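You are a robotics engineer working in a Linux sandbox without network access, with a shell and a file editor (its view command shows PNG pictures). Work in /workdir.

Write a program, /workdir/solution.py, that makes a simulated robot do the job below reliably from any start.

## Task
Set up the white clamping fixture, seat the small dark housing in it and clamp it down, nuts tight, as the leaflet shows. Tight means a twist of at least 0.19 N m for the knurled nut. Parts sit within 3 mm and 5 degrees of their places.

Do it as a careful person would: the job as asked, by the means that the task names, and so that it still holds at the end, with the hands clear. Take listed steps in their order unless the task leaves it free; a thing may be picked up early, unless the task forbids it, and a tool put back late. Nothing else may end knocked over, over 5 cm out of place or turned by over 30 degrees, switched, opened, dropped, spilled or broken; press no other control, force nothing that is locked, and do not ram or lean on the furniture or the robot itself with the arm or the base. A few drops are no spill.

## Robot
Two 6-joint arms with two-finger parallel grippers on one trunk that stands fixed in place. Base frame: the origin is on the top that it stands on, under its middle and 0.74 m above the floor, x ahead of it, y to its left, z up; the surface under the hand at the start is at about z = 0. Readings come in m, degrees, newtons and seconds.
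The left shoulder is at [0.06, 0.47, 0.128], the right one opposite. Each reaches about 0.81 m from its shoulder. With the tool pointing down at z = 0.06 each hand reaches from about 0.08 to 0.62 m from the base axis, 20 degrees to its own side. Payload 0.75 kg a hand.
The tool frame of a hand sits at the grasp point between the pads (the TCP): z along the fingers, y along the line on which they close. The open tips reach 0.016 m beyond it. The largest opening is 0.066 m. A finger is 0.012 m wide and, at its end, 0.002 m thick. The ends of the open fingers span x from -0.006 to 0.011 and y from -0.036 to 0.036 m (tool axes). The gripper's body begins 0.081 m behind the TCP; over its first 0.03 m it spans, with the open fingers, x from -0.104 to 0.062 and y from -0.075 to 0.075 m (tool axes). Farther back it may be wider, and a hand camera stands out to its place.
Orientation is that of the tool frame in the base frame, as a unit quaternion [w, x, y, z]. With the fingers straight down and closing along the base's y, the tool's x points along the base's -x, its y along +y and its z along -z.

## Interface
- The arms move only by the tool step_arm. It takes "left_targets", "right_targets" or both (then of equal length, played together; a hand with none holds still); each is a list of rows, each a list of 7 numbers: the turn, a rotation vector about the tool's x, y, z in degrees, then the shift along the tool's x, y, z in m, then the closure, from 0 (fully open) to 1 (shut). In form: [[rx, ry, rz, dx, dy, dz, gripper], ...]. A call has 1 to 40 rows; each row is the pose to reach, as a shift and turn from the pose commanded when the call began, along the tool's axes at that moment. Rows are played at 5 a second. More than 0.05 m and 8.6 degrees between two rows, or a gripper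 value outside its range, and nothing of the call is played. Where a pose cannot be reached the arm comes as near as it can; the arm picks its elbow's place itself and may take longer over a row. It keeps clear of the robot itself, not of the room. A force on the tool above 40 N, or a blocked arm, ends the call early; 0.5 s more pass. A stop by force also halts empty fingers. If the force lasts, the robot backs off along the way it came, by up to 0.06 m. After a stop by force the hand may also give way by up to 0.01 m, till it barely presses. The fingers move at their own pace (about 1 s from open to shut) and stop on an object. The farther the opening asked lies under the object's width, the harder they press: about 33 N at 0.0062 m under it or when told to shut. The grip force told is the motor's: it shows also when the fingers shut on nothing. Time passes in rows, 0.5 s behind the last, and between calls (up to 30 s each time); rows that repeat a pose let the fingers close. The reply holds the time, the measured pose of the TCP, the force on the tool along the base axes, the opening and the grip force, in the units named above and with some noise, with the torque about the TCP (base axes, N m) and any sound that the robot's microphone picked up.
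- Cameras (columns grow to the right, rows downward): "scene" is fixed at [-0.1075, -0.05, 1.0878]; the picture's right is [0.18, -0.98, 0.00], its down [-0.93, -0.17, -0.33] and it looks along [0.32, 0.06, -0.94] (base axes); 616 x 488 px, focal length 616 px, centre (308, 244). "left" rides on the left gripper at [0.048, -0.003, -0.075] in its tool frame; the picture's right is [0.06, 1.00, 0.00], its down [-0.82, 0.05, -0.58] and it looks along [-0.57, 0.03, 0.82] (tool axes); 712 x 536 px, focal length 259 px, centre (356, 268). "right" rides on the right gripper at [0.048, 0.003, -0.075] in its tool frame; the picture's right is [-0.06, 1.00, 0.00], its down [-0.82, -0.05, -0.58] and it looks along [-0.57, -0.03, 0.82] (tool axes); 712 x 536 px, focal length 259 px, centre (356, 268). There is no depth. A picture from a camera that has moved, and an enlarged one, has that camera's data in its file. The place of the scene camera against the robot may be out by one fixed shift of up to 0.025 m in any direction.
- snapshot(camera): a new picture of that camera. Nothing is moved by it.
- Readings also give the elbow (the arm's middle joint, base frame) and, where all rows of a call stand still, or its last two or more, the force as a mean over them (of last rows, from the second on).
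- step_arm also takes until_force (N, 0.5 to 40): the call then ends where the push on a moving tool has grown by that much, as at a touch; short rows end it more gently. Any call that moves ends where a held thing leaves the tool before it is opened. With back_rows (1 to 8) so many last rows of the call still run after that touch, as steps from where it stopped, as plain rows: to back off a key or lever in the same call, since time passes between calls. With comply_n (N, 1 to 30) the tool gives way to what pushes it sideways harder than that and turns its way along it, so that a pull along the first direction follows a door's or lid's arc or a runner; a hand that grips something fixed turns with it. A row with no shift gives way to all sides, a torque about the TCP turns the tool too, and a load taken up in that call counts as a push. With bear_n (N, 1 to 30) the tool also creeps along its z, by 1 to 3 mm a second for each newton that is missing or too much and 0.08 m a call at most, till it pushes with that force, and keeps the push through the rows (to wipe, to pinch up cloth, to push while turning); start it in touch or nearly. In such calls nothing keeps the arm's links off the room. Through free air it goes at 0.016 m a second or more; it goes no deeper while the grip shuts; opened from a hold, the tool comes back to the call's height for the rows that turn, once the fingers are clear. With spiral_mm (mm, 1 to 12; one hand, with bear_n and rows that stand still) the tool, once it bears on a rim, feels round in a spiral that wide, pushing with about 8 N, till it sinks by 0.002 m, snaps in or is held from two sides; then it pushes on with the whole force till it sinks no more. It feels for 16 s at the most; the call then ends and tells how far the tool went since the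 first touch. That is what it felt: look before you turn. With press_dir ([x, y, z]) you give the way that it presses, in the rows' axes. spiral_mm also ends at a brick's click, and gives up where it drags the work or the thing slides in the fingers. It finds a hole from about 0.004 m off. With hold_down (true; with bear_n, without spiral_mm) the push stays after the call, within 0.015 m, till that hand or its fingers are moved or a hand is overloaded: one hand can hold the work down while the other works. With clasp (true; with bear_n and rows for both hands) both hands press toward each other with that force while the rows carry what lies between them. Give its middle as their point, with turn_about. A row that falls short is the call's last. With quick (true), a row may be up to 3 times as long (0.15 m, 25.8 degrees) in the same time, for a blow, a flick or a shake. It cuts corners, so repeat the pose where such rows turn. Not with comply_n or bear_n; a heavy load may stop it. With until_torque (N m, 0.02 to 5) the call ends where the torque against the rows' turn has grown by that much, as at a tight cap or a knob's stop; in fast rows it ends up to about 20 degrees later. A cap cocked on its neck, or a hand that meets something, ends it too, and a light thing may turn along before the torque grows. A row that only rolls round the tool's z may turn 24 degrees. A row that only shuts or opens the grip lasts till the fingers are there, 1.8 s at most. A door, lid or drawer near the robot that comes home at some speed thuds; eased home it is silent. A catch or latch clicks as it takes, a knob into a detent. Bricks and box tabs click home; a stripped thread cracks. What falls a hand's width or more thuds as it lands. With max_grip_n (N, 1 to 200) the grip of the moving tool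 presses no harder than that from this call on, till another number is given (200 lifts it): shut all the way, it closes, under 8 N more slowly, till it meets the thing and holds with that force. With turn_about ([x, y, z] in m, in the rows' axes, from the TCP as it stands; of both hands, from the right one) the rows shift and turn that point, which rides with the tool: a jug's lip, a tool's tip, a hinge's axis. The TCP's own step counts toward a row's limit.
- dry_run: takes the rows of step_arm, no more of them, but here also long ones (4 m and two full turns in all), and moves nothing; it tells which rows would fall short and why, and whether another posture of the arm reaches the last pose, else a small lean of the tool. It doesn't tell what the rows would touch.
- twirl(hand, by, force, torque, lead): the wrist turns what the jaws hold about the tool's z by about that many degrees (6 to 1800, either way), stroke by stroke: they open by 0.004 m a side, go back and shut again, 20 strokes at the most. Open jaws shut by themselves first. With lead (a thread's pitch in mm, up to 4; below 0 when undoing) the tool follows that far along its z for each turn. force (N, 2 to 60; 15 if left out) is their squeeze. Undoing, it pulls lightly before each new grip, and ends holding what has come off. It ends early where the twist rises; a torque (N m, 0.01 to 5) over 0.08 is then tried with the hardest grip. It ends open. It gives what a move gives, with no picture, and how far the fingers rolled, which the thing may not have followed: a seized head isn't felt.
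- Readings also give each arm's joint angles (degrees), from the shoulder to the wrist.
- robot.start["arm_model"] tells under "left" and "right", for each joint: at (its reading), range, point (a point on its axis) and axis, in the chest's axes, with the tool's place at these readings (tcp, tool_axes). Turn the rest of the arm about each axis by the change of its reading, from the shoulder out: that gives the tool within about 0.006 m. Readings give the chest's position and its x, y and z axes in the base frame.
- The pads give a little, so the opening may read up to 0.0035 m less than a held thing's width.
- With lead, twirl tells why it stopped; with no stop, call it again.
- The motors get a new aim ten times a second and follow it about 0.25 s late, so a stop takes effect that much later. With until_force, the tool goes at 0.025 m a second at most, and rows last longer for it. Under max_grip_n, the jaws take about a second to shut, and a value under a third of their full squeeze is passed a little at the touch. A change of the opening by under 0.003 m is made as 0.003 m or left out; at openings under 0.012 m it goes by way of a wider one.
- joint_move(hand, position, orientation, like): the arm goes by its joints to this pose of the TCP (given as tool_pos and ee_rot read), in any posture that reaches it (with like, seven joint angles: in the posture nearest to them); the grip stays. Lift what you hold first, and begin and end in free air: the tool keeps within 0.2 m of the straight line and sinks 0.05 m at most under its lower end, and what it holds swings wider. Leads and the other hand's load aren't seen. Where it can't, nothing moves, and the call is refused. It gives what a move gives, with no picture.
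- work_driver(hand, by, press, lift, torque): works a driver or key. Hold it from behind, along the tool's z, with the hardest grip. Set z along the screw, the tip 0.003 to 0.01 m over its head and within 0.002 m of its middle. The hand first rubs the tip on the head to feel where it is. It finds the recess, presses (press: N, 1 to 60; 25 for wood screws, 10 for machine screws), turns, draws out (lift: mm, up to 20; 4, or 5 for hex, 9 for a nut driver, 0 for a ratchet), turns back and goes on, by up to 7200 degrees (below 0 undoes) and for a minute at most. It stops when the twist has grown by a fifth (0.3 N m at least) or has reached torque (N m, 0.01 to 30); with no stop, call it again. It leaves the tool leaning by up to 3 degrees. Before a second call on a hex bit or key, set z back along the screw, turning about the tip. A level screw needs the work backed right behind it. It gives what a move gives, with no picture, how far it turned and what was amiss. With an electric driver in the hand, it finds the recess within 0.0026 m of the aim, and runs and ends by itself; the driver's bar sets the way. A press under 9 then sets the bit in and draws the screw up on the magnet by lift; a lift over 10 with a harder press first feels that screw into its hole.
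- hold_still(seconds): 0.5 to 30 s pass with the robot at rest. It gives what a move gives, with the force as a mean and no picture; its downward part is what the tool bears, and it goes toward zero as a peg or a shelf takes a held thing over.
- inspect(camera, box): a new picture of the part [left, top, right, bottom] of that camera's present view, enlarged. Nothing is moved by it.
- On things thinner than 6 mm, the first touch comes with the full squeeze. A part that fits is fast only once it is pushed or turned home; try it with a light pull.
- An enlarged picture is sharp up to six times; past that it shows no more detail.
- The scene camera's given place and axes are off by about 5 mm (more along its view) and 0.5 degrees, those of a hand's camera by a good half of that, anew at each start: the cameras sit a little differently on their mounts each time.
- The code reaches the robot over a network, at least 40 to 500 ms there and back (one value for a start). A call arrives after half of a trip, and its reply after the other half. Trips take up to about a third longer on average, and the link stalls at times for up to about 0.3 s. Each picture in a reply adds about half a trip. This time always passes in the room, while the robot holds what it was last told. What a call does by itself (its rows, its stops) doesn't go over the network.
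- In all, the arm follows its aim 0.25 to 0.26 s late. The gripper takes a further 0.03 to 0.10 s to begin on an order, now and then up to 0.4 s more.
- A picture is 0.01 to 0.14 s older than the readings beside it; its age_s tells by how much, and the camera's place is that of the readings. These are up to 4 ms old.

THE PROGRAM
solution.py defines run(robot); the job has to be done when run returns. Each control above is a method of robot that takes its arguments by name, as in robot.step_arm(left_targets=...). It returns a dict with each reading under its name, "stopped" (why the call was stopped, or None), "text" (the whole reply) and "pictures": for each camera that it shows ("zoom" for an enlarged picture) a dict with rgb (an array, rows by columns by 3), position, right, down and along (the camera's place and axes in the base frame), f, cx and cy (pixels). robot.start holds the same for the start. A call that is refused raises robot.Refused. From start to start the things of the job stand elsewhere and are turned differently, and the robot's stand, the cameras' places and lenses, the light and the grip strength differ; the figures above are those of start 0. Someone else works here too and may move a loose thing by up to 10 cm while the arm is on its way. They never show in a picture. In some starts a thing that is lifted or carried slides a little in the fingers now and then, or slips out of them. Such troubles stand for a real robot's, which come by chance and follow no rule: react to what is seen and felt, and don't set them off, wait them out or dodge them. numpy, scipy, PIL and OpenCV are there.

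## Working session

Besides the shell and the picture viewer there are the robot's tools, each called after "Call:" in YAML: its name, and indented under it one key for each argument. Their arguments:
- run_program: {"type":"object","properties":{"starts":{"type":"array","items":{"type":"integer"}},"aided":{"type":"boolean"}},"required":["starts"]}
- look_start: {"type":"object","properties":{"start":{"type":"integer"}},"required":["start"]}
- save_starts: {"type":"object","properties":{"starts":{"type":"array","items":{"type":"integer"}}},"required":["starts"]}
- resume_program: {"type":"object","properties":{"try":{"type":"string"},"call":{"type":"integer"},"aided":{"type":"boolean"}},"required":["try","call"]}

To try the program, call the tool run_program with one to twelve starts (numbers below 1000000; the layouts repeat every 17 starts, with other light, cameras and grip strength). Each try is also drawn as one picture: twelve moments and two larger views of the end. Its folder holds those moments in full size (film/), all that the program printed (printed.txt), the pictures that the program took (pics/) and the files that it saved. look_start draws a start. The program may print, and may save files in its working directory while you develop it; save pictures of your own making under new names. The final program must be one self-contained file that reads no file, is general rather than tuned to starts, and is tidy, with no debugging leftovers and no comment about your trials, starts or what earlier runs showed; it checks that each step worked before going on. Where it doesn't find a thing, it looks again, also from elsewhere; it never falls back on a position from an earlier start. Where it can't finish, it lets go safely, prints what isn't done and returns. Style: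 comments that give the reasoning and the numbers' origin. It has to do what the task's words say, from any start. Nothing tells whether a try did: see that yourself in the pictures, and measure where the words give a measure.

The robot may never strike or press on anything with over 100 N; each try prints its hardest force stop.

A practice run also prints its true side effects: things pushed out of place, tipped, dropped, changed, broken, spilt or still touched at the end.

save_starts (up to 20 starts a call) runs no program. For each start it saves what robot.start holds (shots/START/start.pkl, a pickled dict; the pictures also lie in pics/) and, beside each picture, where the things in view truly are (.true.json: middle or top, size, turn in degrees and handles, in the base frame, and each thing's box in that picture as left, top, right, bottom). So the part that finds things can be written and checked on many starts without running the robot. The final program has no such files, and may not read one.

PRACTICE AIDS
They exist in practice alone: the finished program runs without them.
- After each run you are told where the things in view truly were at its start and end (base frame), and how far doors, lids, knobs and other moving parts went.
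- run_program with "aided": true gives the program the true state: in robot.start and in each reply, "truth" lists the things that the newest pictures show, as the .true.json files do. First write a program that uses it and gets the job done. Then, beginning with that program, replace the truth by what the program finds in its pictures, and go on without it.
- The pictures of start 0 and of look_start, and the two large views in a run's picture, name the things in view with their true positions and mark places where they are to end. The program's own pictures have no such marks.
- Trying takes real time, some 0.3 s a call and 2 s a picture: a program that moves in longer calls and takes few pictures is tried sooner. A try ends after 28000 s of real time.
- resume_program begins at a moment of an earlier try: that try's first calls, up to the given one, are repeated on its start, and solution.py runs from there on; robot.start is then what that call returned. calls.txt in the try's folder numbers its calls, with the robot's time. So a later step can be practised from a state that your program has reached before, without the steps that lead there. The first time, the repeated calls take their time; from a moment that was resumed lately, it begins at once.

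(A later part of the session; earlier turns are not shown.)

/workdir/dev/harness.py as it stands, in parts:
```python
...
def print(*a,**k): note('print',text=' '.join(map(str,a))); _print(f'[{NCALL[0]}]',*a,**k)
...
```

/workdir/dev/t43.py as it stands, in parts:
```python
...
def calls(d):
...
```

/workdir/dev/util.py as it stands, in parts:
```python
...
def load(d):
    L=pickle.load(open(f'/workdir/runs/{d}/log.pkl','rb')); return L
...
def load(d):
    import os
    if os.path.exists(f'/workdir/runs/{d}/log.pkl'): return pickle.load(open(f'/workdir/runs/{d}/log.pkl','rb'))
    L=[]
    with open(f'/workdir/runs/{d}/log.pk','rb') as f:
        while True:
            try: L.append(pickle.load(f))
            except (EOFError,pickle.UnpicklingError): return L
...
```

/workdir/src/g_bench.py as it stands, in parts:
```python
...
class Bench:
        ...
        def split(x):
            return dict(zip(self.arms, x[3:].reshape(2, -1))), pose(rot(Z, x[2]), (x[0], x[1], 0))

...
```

View /tmp/a.png

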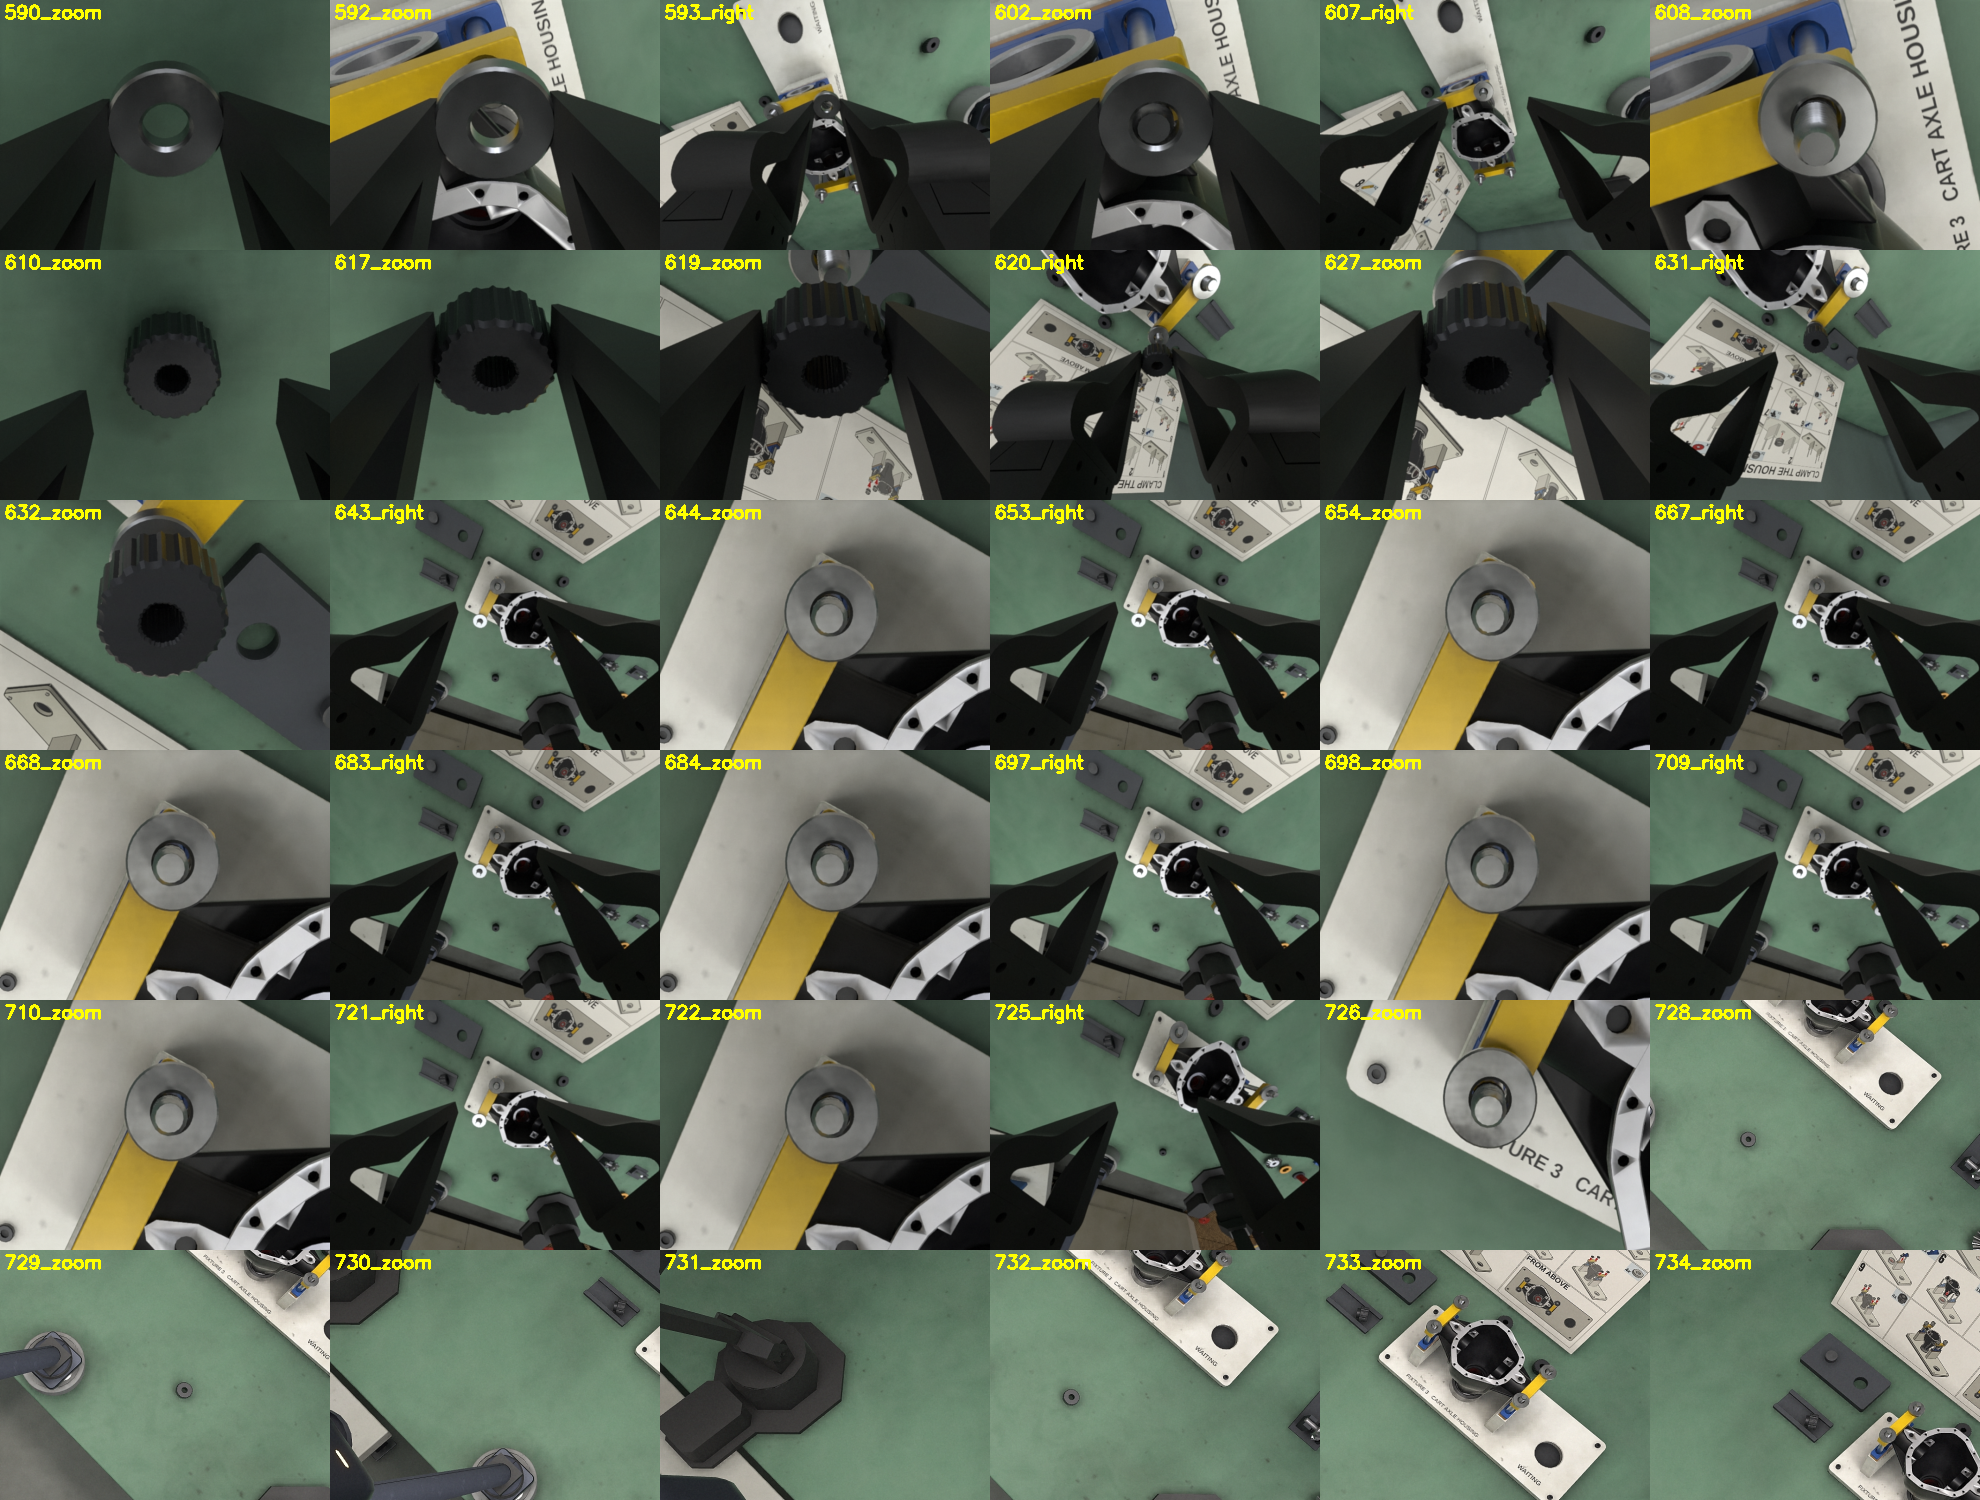

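View /tmp/b.png

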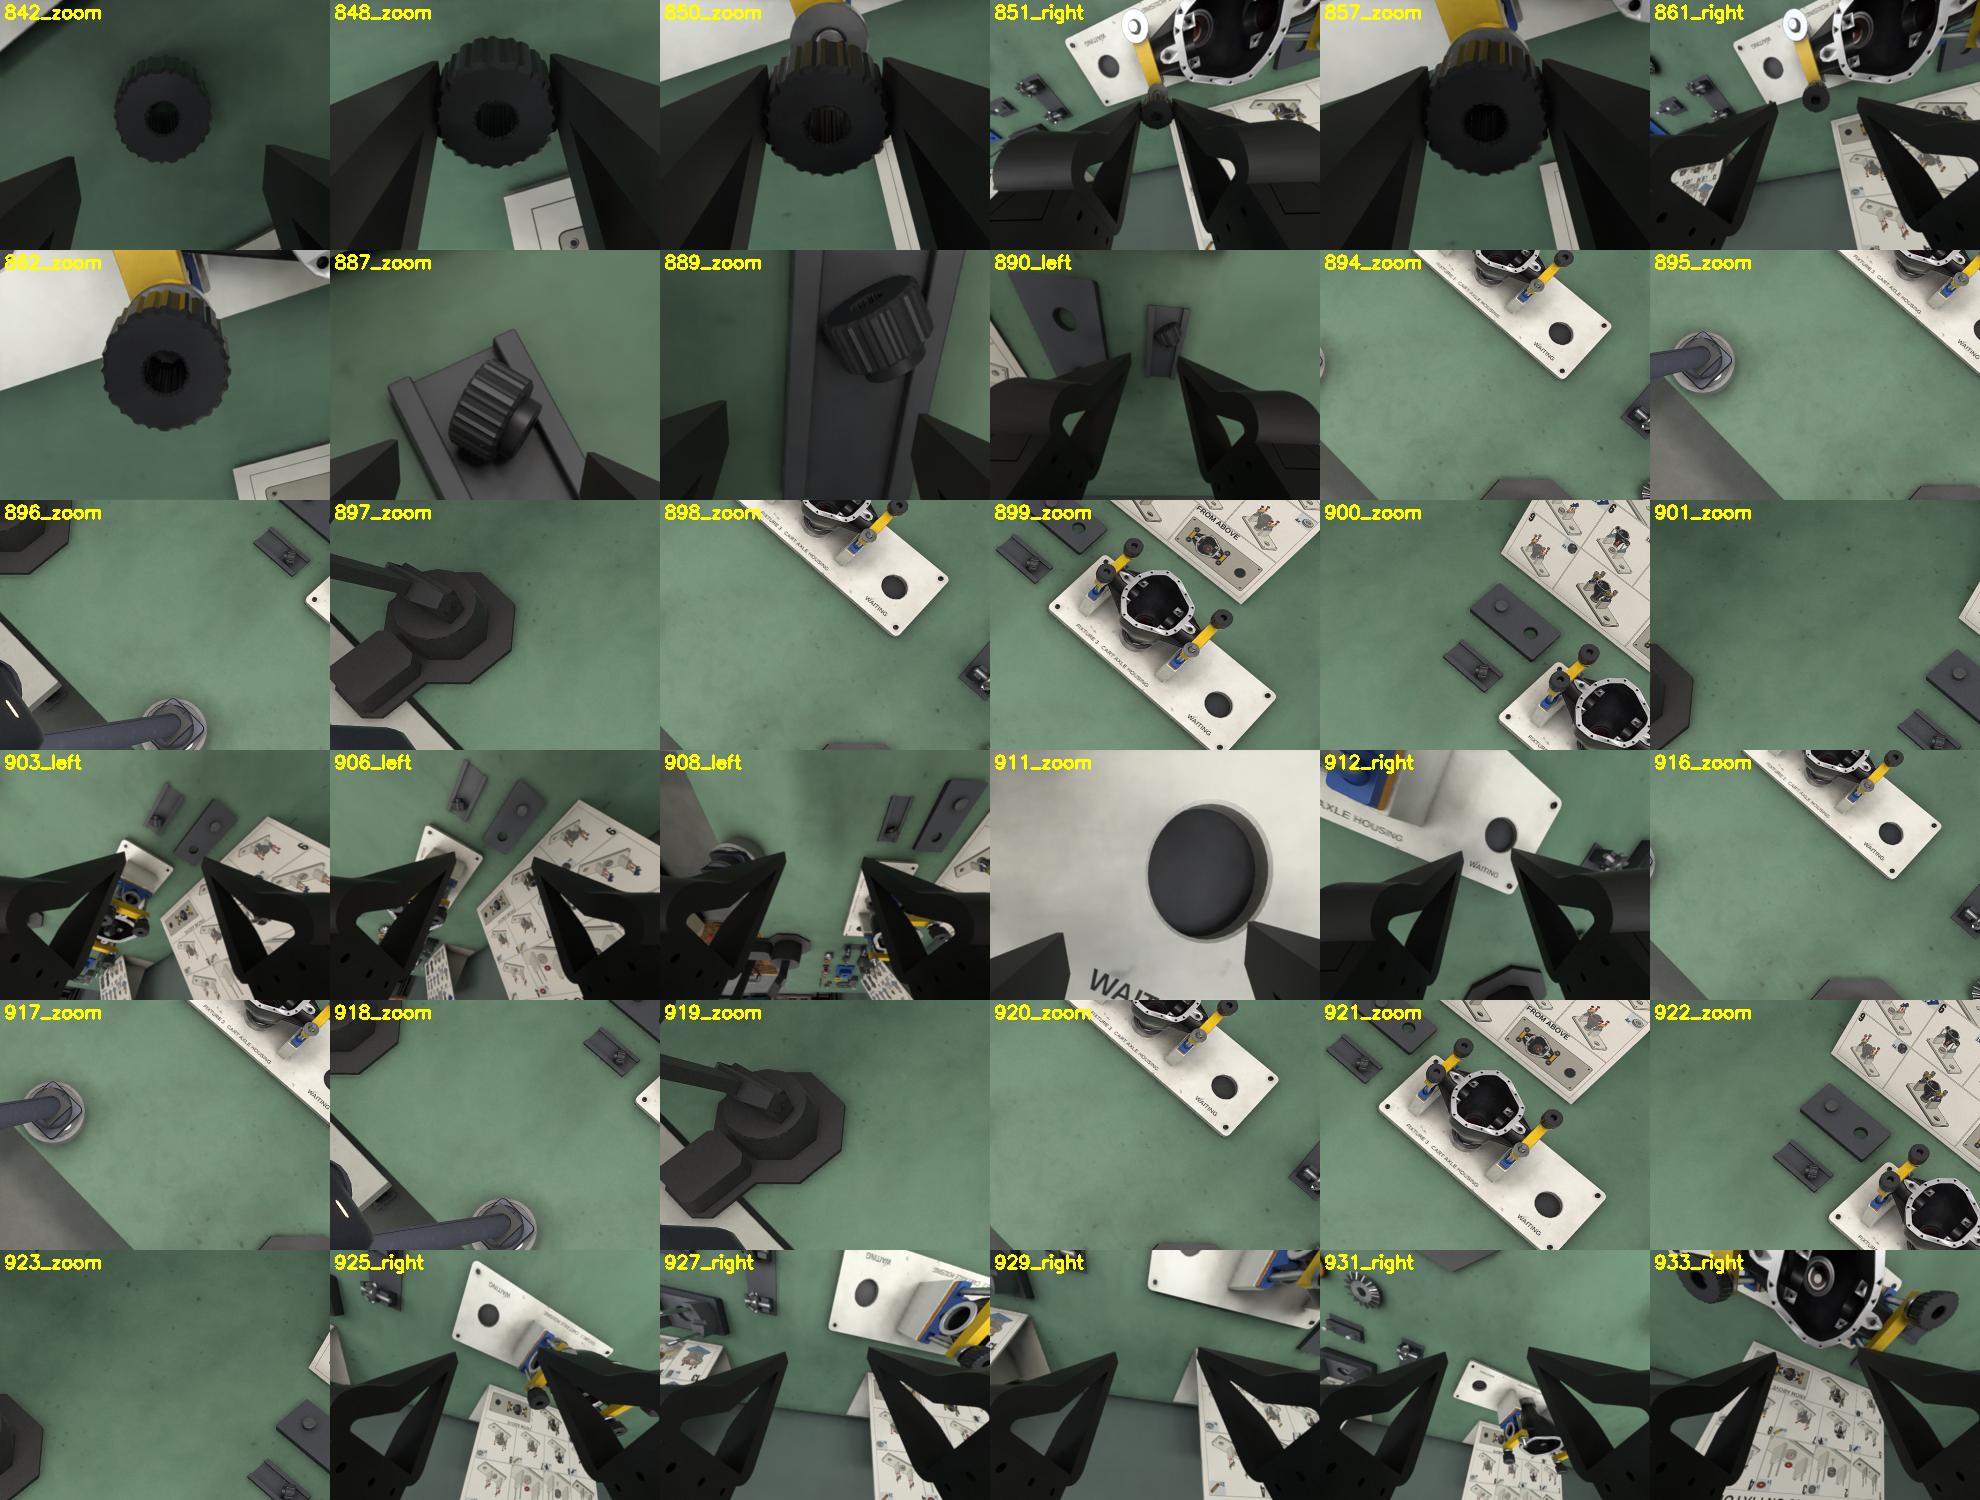

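View /tmp/c.png

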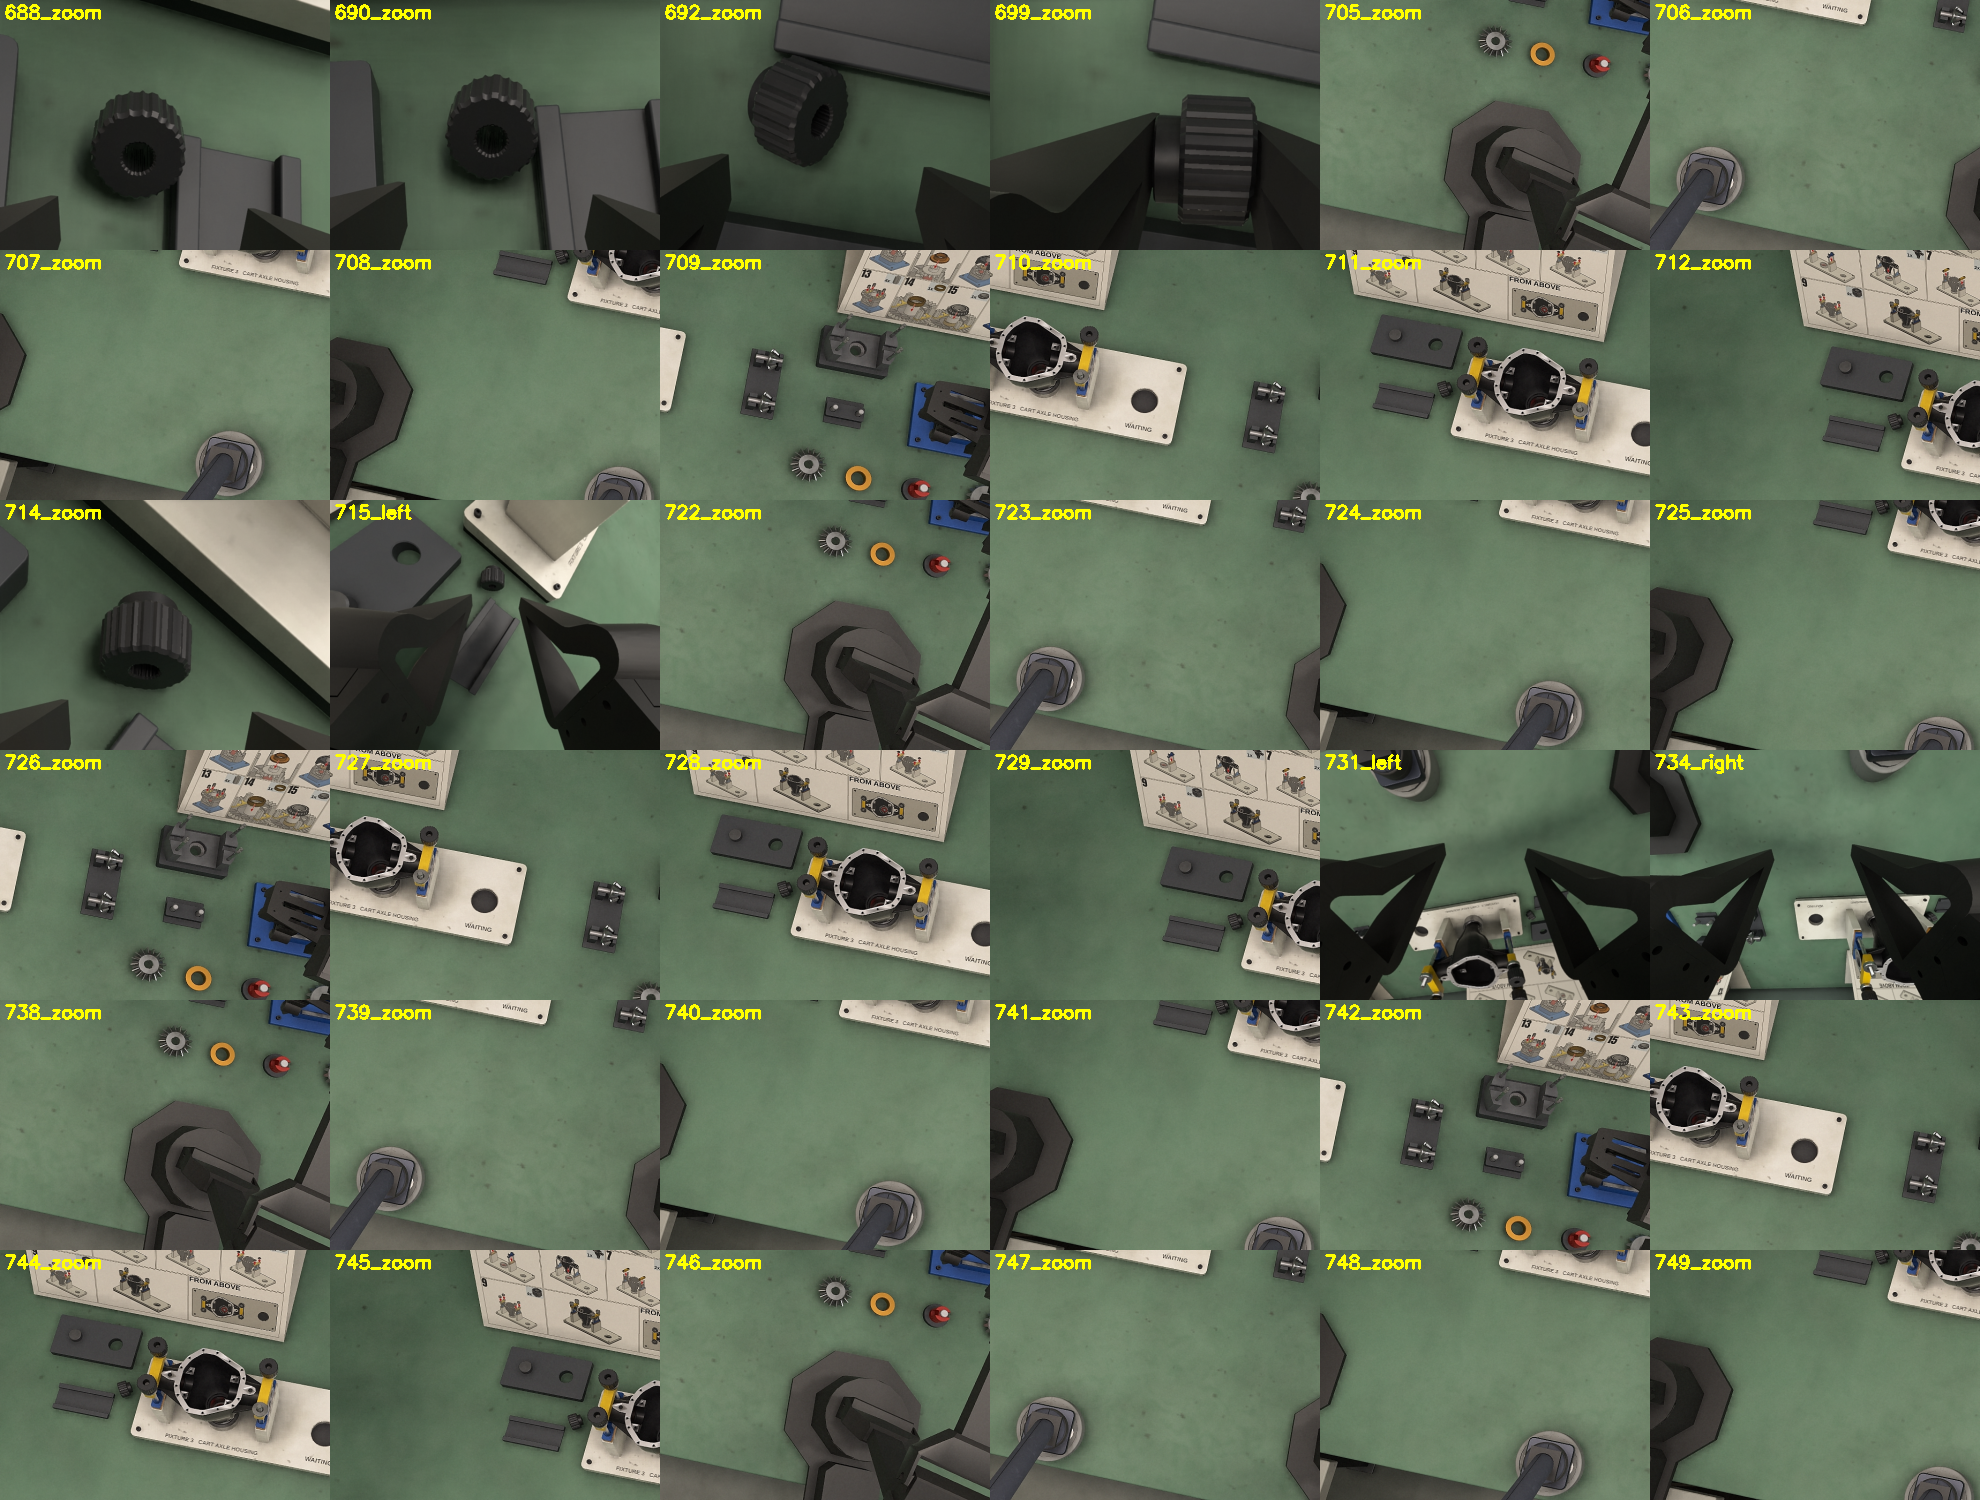

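View /tmp/d.png

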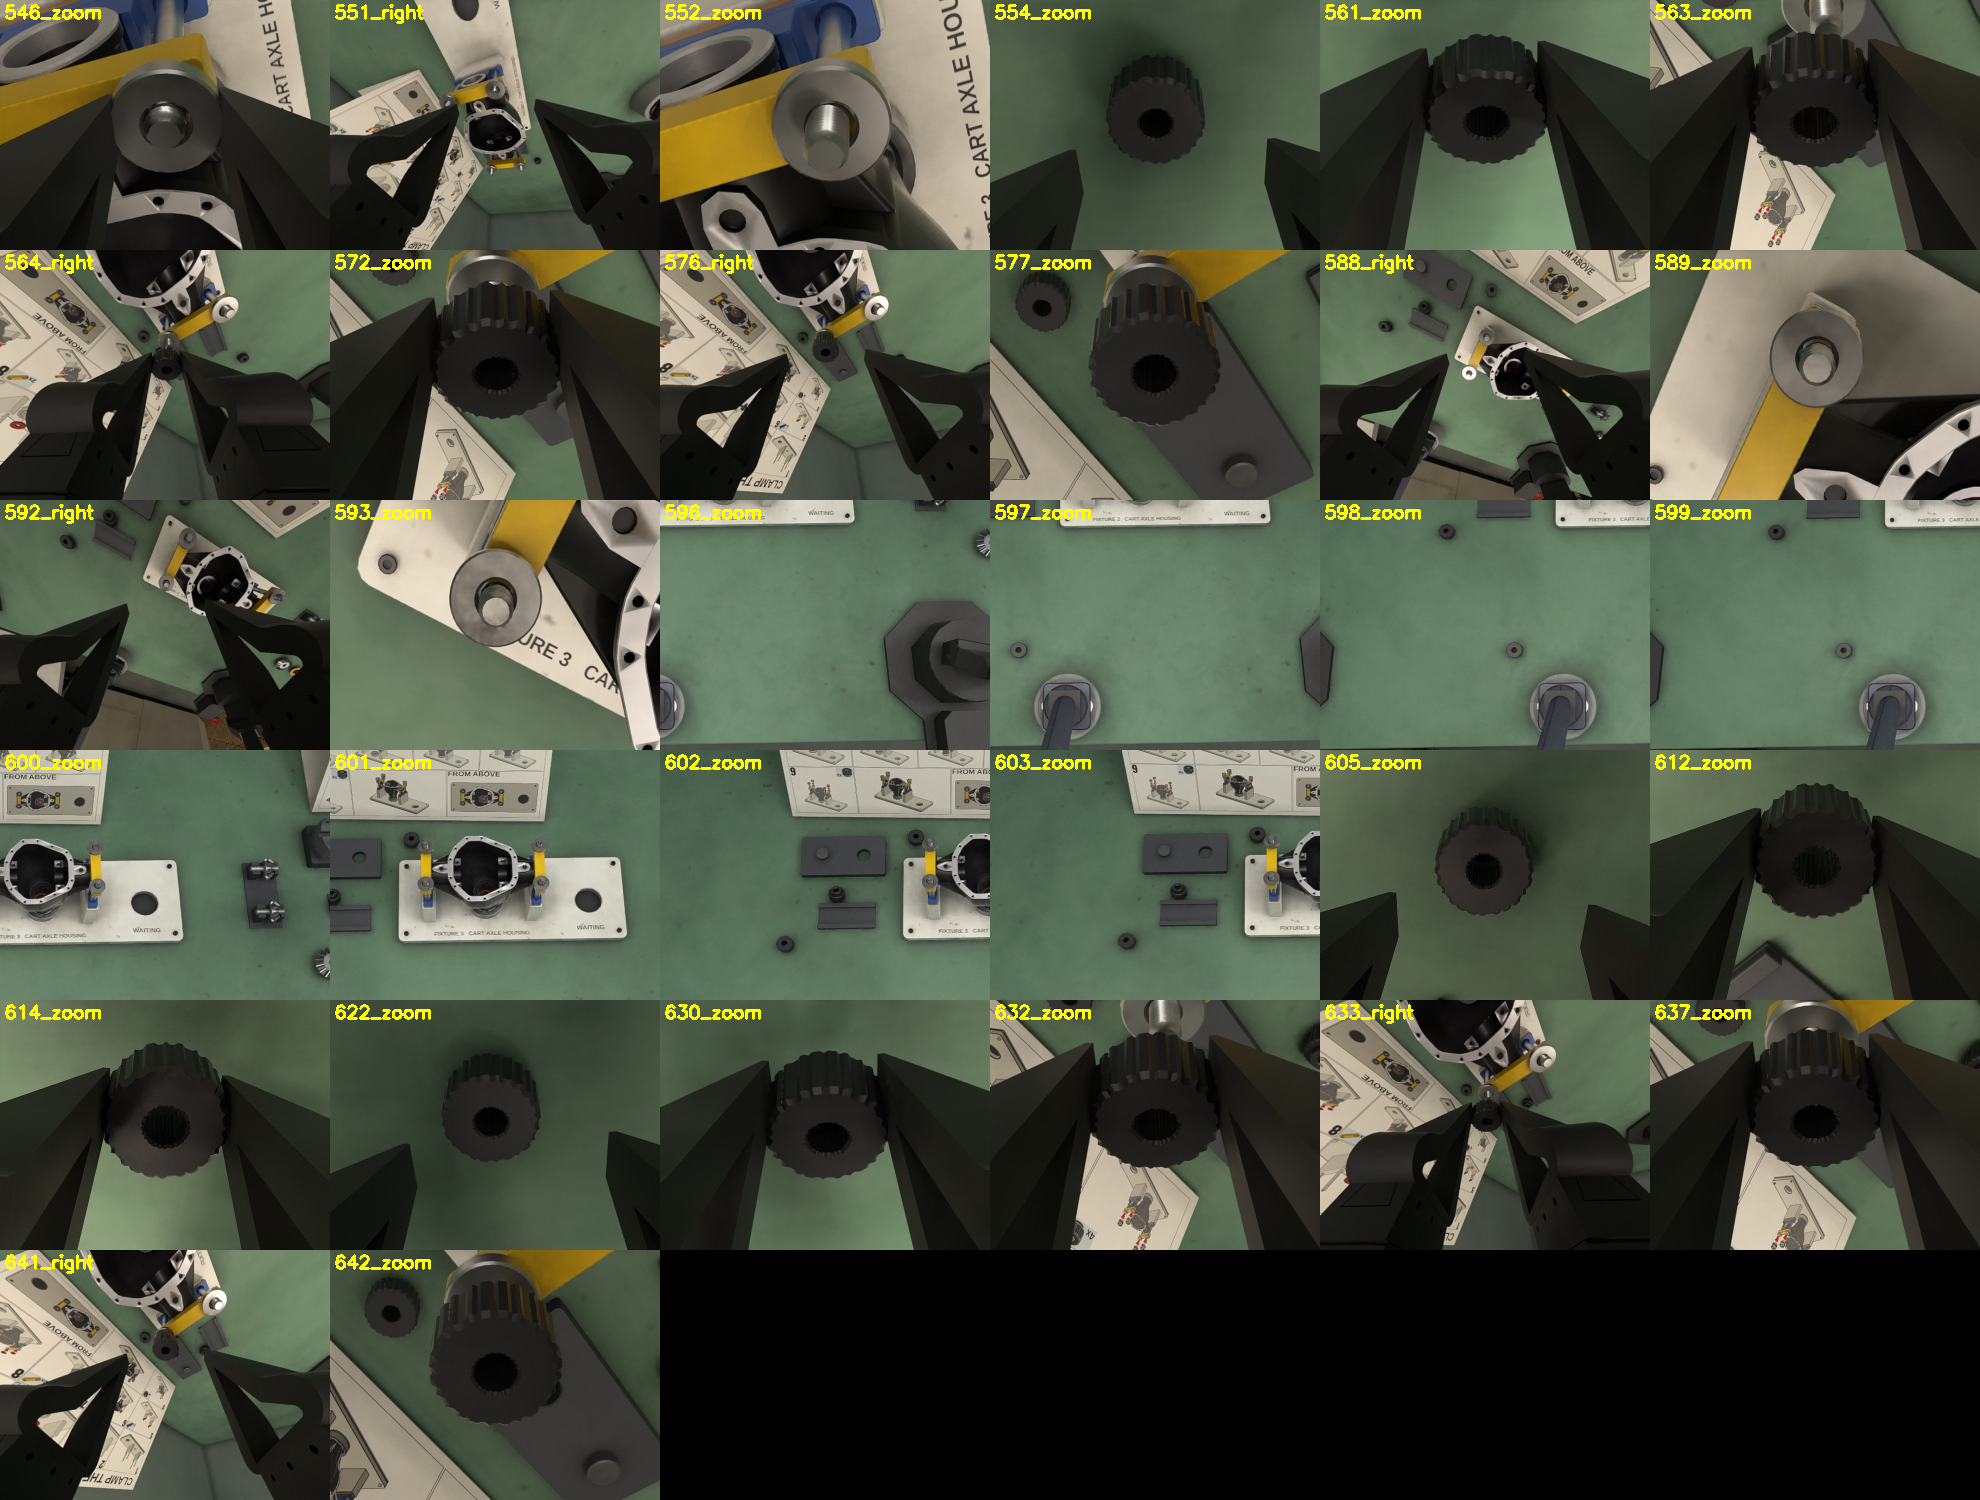

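```bash
cd /workdir; python - <<'E'
import re
for run,pic in (('90',632),('89',577)):
    L=[l.split() for l in open(f'runs/040_start{run}/calls.txt') if l[0].isdigit()]
    import json
    j=json.load(open(f'runs/040_start{run}/pics/{pic}_zoom.json')); print(j)
    # print the calls around first nut
    idx=[i for i,l in enumerate(L) if l[3] in('inspect','snapshot')]
    import glob,os
    ps=sorted(int(os.path.basename(f).split('_')[0]) for f in glob.glob(f'runs/040_start{run}/pics/*.json'))
    ps=[p for p in ps if p>0]
    k=ps.index(pic); i=idx[k]
    print(len(ps),len(idx))
    print(' | '.join(f"{L[n][0]} {L[n][3][:4]} {float(L[n][1])-float(L[n-1][1]):.1f}" for n in range(i-16,i+28)))
E
grep -n "NUT\b\|NUT =\|THREAD_\|LET_GO" src/c_things.py src/d_arm.py src/h_plan.py src/f_see.py src/g_bench.py; sed -n '/^def round_stud/,/^def [a-z]/p' src/h_plan.py; sed -n '/    def trim/,/    def lower/p' src/d_arm.py
```

```text
{'position': [0.35, -0.0766, 0.3], 'right': [-0.6152, 0.7873, 0.0416], 'down': [0.5866, 0.4219, 0.6912], 'along': [0.5266, 0.4497, -0.7214], 'f': 1335.5, 'cx': 340.5, 'cy': 618.5, 'age_s': 0.101}
291 291
564 step 1.3 | 565 insp 0.1 | 566 step 4.6 | 567 insp 0.2 | 568 snap 0.4 | 569 step 1.4 | 570 step 1.2 | 571 step 1.2 | 572 step 1.2 | 573 step 1.3 | 574 step 2.5 | 575 insp 0.1 | 576 step 1.6 | 577 step 1.8 | 578 step 1.7 | 579 snap 0.1 | 580 insp 0.2 | 581 step 2.1 | 582 step 2.5 | 583 step 3.4 | 584 step 3.4 | 585 step 5.2 | 586 step 1.1 | 587 step 1.8 | 588 step 2.0 | 589 step 0.8 | 590 snap 0.1 | 591 insp 0.4 | 592 step 6.6 | 593 step 2.5 | 594 step 1.2 | 595 step 3.6 | 596 step 1.5 | 597 step 1.8 | 598 step 2.1 | 599 step 0.8 | 600 snap 0.1 | 601 insp 0.4 | 602 step 6.7 | 603 step 1.2 | 604 step 2.3 | 605 step 1.2 | 606 step 1.2 | 607 step 1.2
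{'position': [0.3666, -0.0864, 0.2848], 'right': [-0.7955, 0.6035, 0.0549], 'down': [0.4762, 0.5666, 0.6724], 'along': [0.3747, 0.5611, -0.7381], 'f': 1272.4, 'cx': 348.6, 'cy': 501.2, 'age_s': 0.027}
199 199
507 step 1.6 | 508 insp 0.4 | 509 step 4.9 | 510 insp 0.4 | 511 snap 0.6 | 512 step 1.7 | 513 step 2.1 | 514 step 1.5 | 515 step 2.3 | 516 step 1.5 | 517 step 1.5 | 518 insp 0.4 | 519 step 1.5 | 520 step 2.0 | 521 step 1.5 | 522 snap 0.4 | 523 insp 0.8 | 524 step 2.5 | 525 step 2.5 | 526 step 1.6 | 527 step 3.5 | 528 step 3.7 | 529 step 5.5 | 530 step 1.3 | 531 step 2.1 | 532 step 2.2 | 533 step 1.1 | 534 snap 0.4 | 535 insp 0.8 | 536 step 2.6 | 537 step 1.0 | 538 snap 0.5 | 539 insp 0.8 | 540 step 8.9 | 541 insp 0.4 | 542 insp 1.1 | 543 insp 1.2 | 544 insp 1.5 | 545 insp 1.6 | 546 insp 1.0 | 547 insp 1.0 | 548 insp 1.7 | 549 step 6.5 | 550 insp 0.4
src/c_things.py:107:NUT = Kind('knurled nut', 4, Shape([(lathe([(12.4, 5), (12.4, 18.3), (11.9, 19)]), Shape.ANY),
src/c_things.py:110:KINDS = CUP, PAD, PACKING, SADDLE, HOUSING, BAR, WASHER, NUT
src/c_things.py:122:LYING_NUT = Kind('nut on its side', 0, Shape(
src/c_things.py:131:LYING = {NUT: (LYING_NUT, 12 * MM), CUP: (LYING_CUP, 19 * MM), SADDLE: (LYING_SADDLE, 15 * MM)}
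src/c_things.py:133:    NUT: Kind('nut on its head', 0, Shape(
src/c_things.py:200:THREAD_START, THREAD_LEAD = 168.3 * MM, 1.25 * MM  # a nut slides this far down its M8 stud without being turned
src/c_things.py:210:         *[Seat(NUT, stud, 160.5, STUD_TOP, lead=1.7, release=165) for stud in STUDS]]
src/h_plan.py:11:LET_GO = 9 * MM  # by how much the fingers open to let go
src/h_plan.py:69:    if kind is LYING_NUT:
src/h_plan.py:108:    awkward = np.abs(aslant - np.clip(aslant, *{WASHER: (0, 33), NUT: (22, 36)}.get(kind, (0, 180)))) / 6
src/h_plan.py:118:        options.append((arm, *cheapest(tools, effort(arm, relief, tools, [0], NUT.gap) + (slant(tools) / (5 * DEG)) ** 2)))
src/h_plan.py:153:    for part in [part for kind in (BAR, WASHER, NUT) for part in bench.spare(kind) if apart(part.T, bench.fixture) < 0.22]:
src/h_plan.py:165:    tips = [TIP_CORNERS + side * (arm.gap + LET_GO) / 2 * Y for side in (1, -1)]
src/h_plan.py:185:    rolls = np.unique(np.linspace(-1, 1, 7) * {PACKING: 50, BAR: 40, SADDLE: 24, NUT: 24, CUP: 12}.get(kind, 0) * DEG)
src/h_plan.py:207:                + effort(arm, relief, there, (0, 0.03 * Z, -0.03 * there[..., :3, 2]), arm.gap + LET_GO))
src/f_see.py:141:    sizes = {HOUSING: (8, 5, 3, 2, 1.2, 0.8), NUT: (3, 2, 1.5, 1.2), INVERTED[NUT]: (3, 2, 1.5, 1.2),
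src/f_see.py:208:    green, level = view.smooth[..., 1], LYING_NUT.height / 2
src/f_see.py:230:                drawn = LYING_NUT.shape.silhouette(view, T)[near]
src/f_see.py:236:        if best_of(fits).support > LYING_NUT.sure - 0.17 * closely:
src/f_see.py:240:            edges = [fit_shape(LYING_NUT.shape, view, fit.T, [0.01, 0.01, 0.1, 0.002, 0.002, 0.001],
src/f_see.py:246:            parts.append(Part(NUT, fit.T @ pose(np.c_[Y, Z, X], (-LYING[NUT][1], 0, level)), 0.1 * fit.support))
src/f_see.py:255:    parts = find_lying_nuts(view, ground, closely) if kind is NUT and upset else []
src/f_see.py:258:        parts += [Part(kind, part.T @ pose(rot(X, np.pi), kind.height * Z), (2 if closely and kind is NUT else 0.9) * part.score)
src/f_see.py:260:    lenience = 0.2 * (closely and kind in (CUP, HOUSING, WASHER, NUT) and not parts)
src/f_see.py:266:        if mistaken(view, fit.T, kind) or kind is INVERTED[NUT] and not dark(view, fit.T, kind):
src/g_bench.py:89:        for kind in (HOUSING, PAD, SADDLE, BAR, PACKING, CUP, NUT, WASHER):
def round_stud(bench, nut, z, arms):
    """Of these arms the best, and its most upright pose with the fingertips at this level round a nut's stud."""
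    relief, middle, options = Relief(bench.things(without=[nut])), np.r_[nut.T[:2, 3], z + 0.008], []
    for arm in arms:
        R = pointing_down(np.arctan2(*(middle - arm.shoulder)[1::-1]), np.arange(0, 25) * DEG)
        tools = pose(R, middle - 0.008 * R[..., 2])
        options.append((arm, *cheapest(tools, effort(arm, relief, tools, [0], NUT.gap) + (slant(tools) / (5 * DEG)) ** 2)))
    arm, T, cost = min(options, key=lambda option: option[2])
    if not np.isfinite(cost):
        raise Trouble('no hand gets at a nut from above')
    return arm, T


def cheapest(tools, cost):
    def trim(self, T, point, tolerance):
        """Brings a point of the tool over where it is at pose T. The wrist alone does it: its friction costs least."""
        for _ in range(5):
            q = self.joints()
            error = np.r_[difference(T, self.tool(q))[2], (apply(T, point) - apply(self.tool(q), point))[:2]]
            note('trim', error=error)  # DEV
            if length(error[1:]) < tolerance and abs(error[0]) < tolerance / 0.04:
                break
            scale = np.array([0.04, 1, 1])  # a turn counts as much as it moves the end of a strap
            A = np.vstack([self.jacobian(q, point)[2:5, 3:] * scale[:, None], 0.008 * np.eye(3)])
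            q[3:] += np.clip(np.linalg.lstsq(A, np.r_[error * scale, 0, 0, 0], rcond=None)[0], -2 * DEG, 2 * DEG)
            if self.follow([self.within(q)], free=False) or length(self.read('contact_force')) > self.BUMP:
                break
            self.bias[3:] += 0.5 * np.clip(q - self.joints(), -0.4 * DEG, 0.4 * DEG)[3:]

    def grip(self, gap):
        return self.play([self.aim], gap)
```

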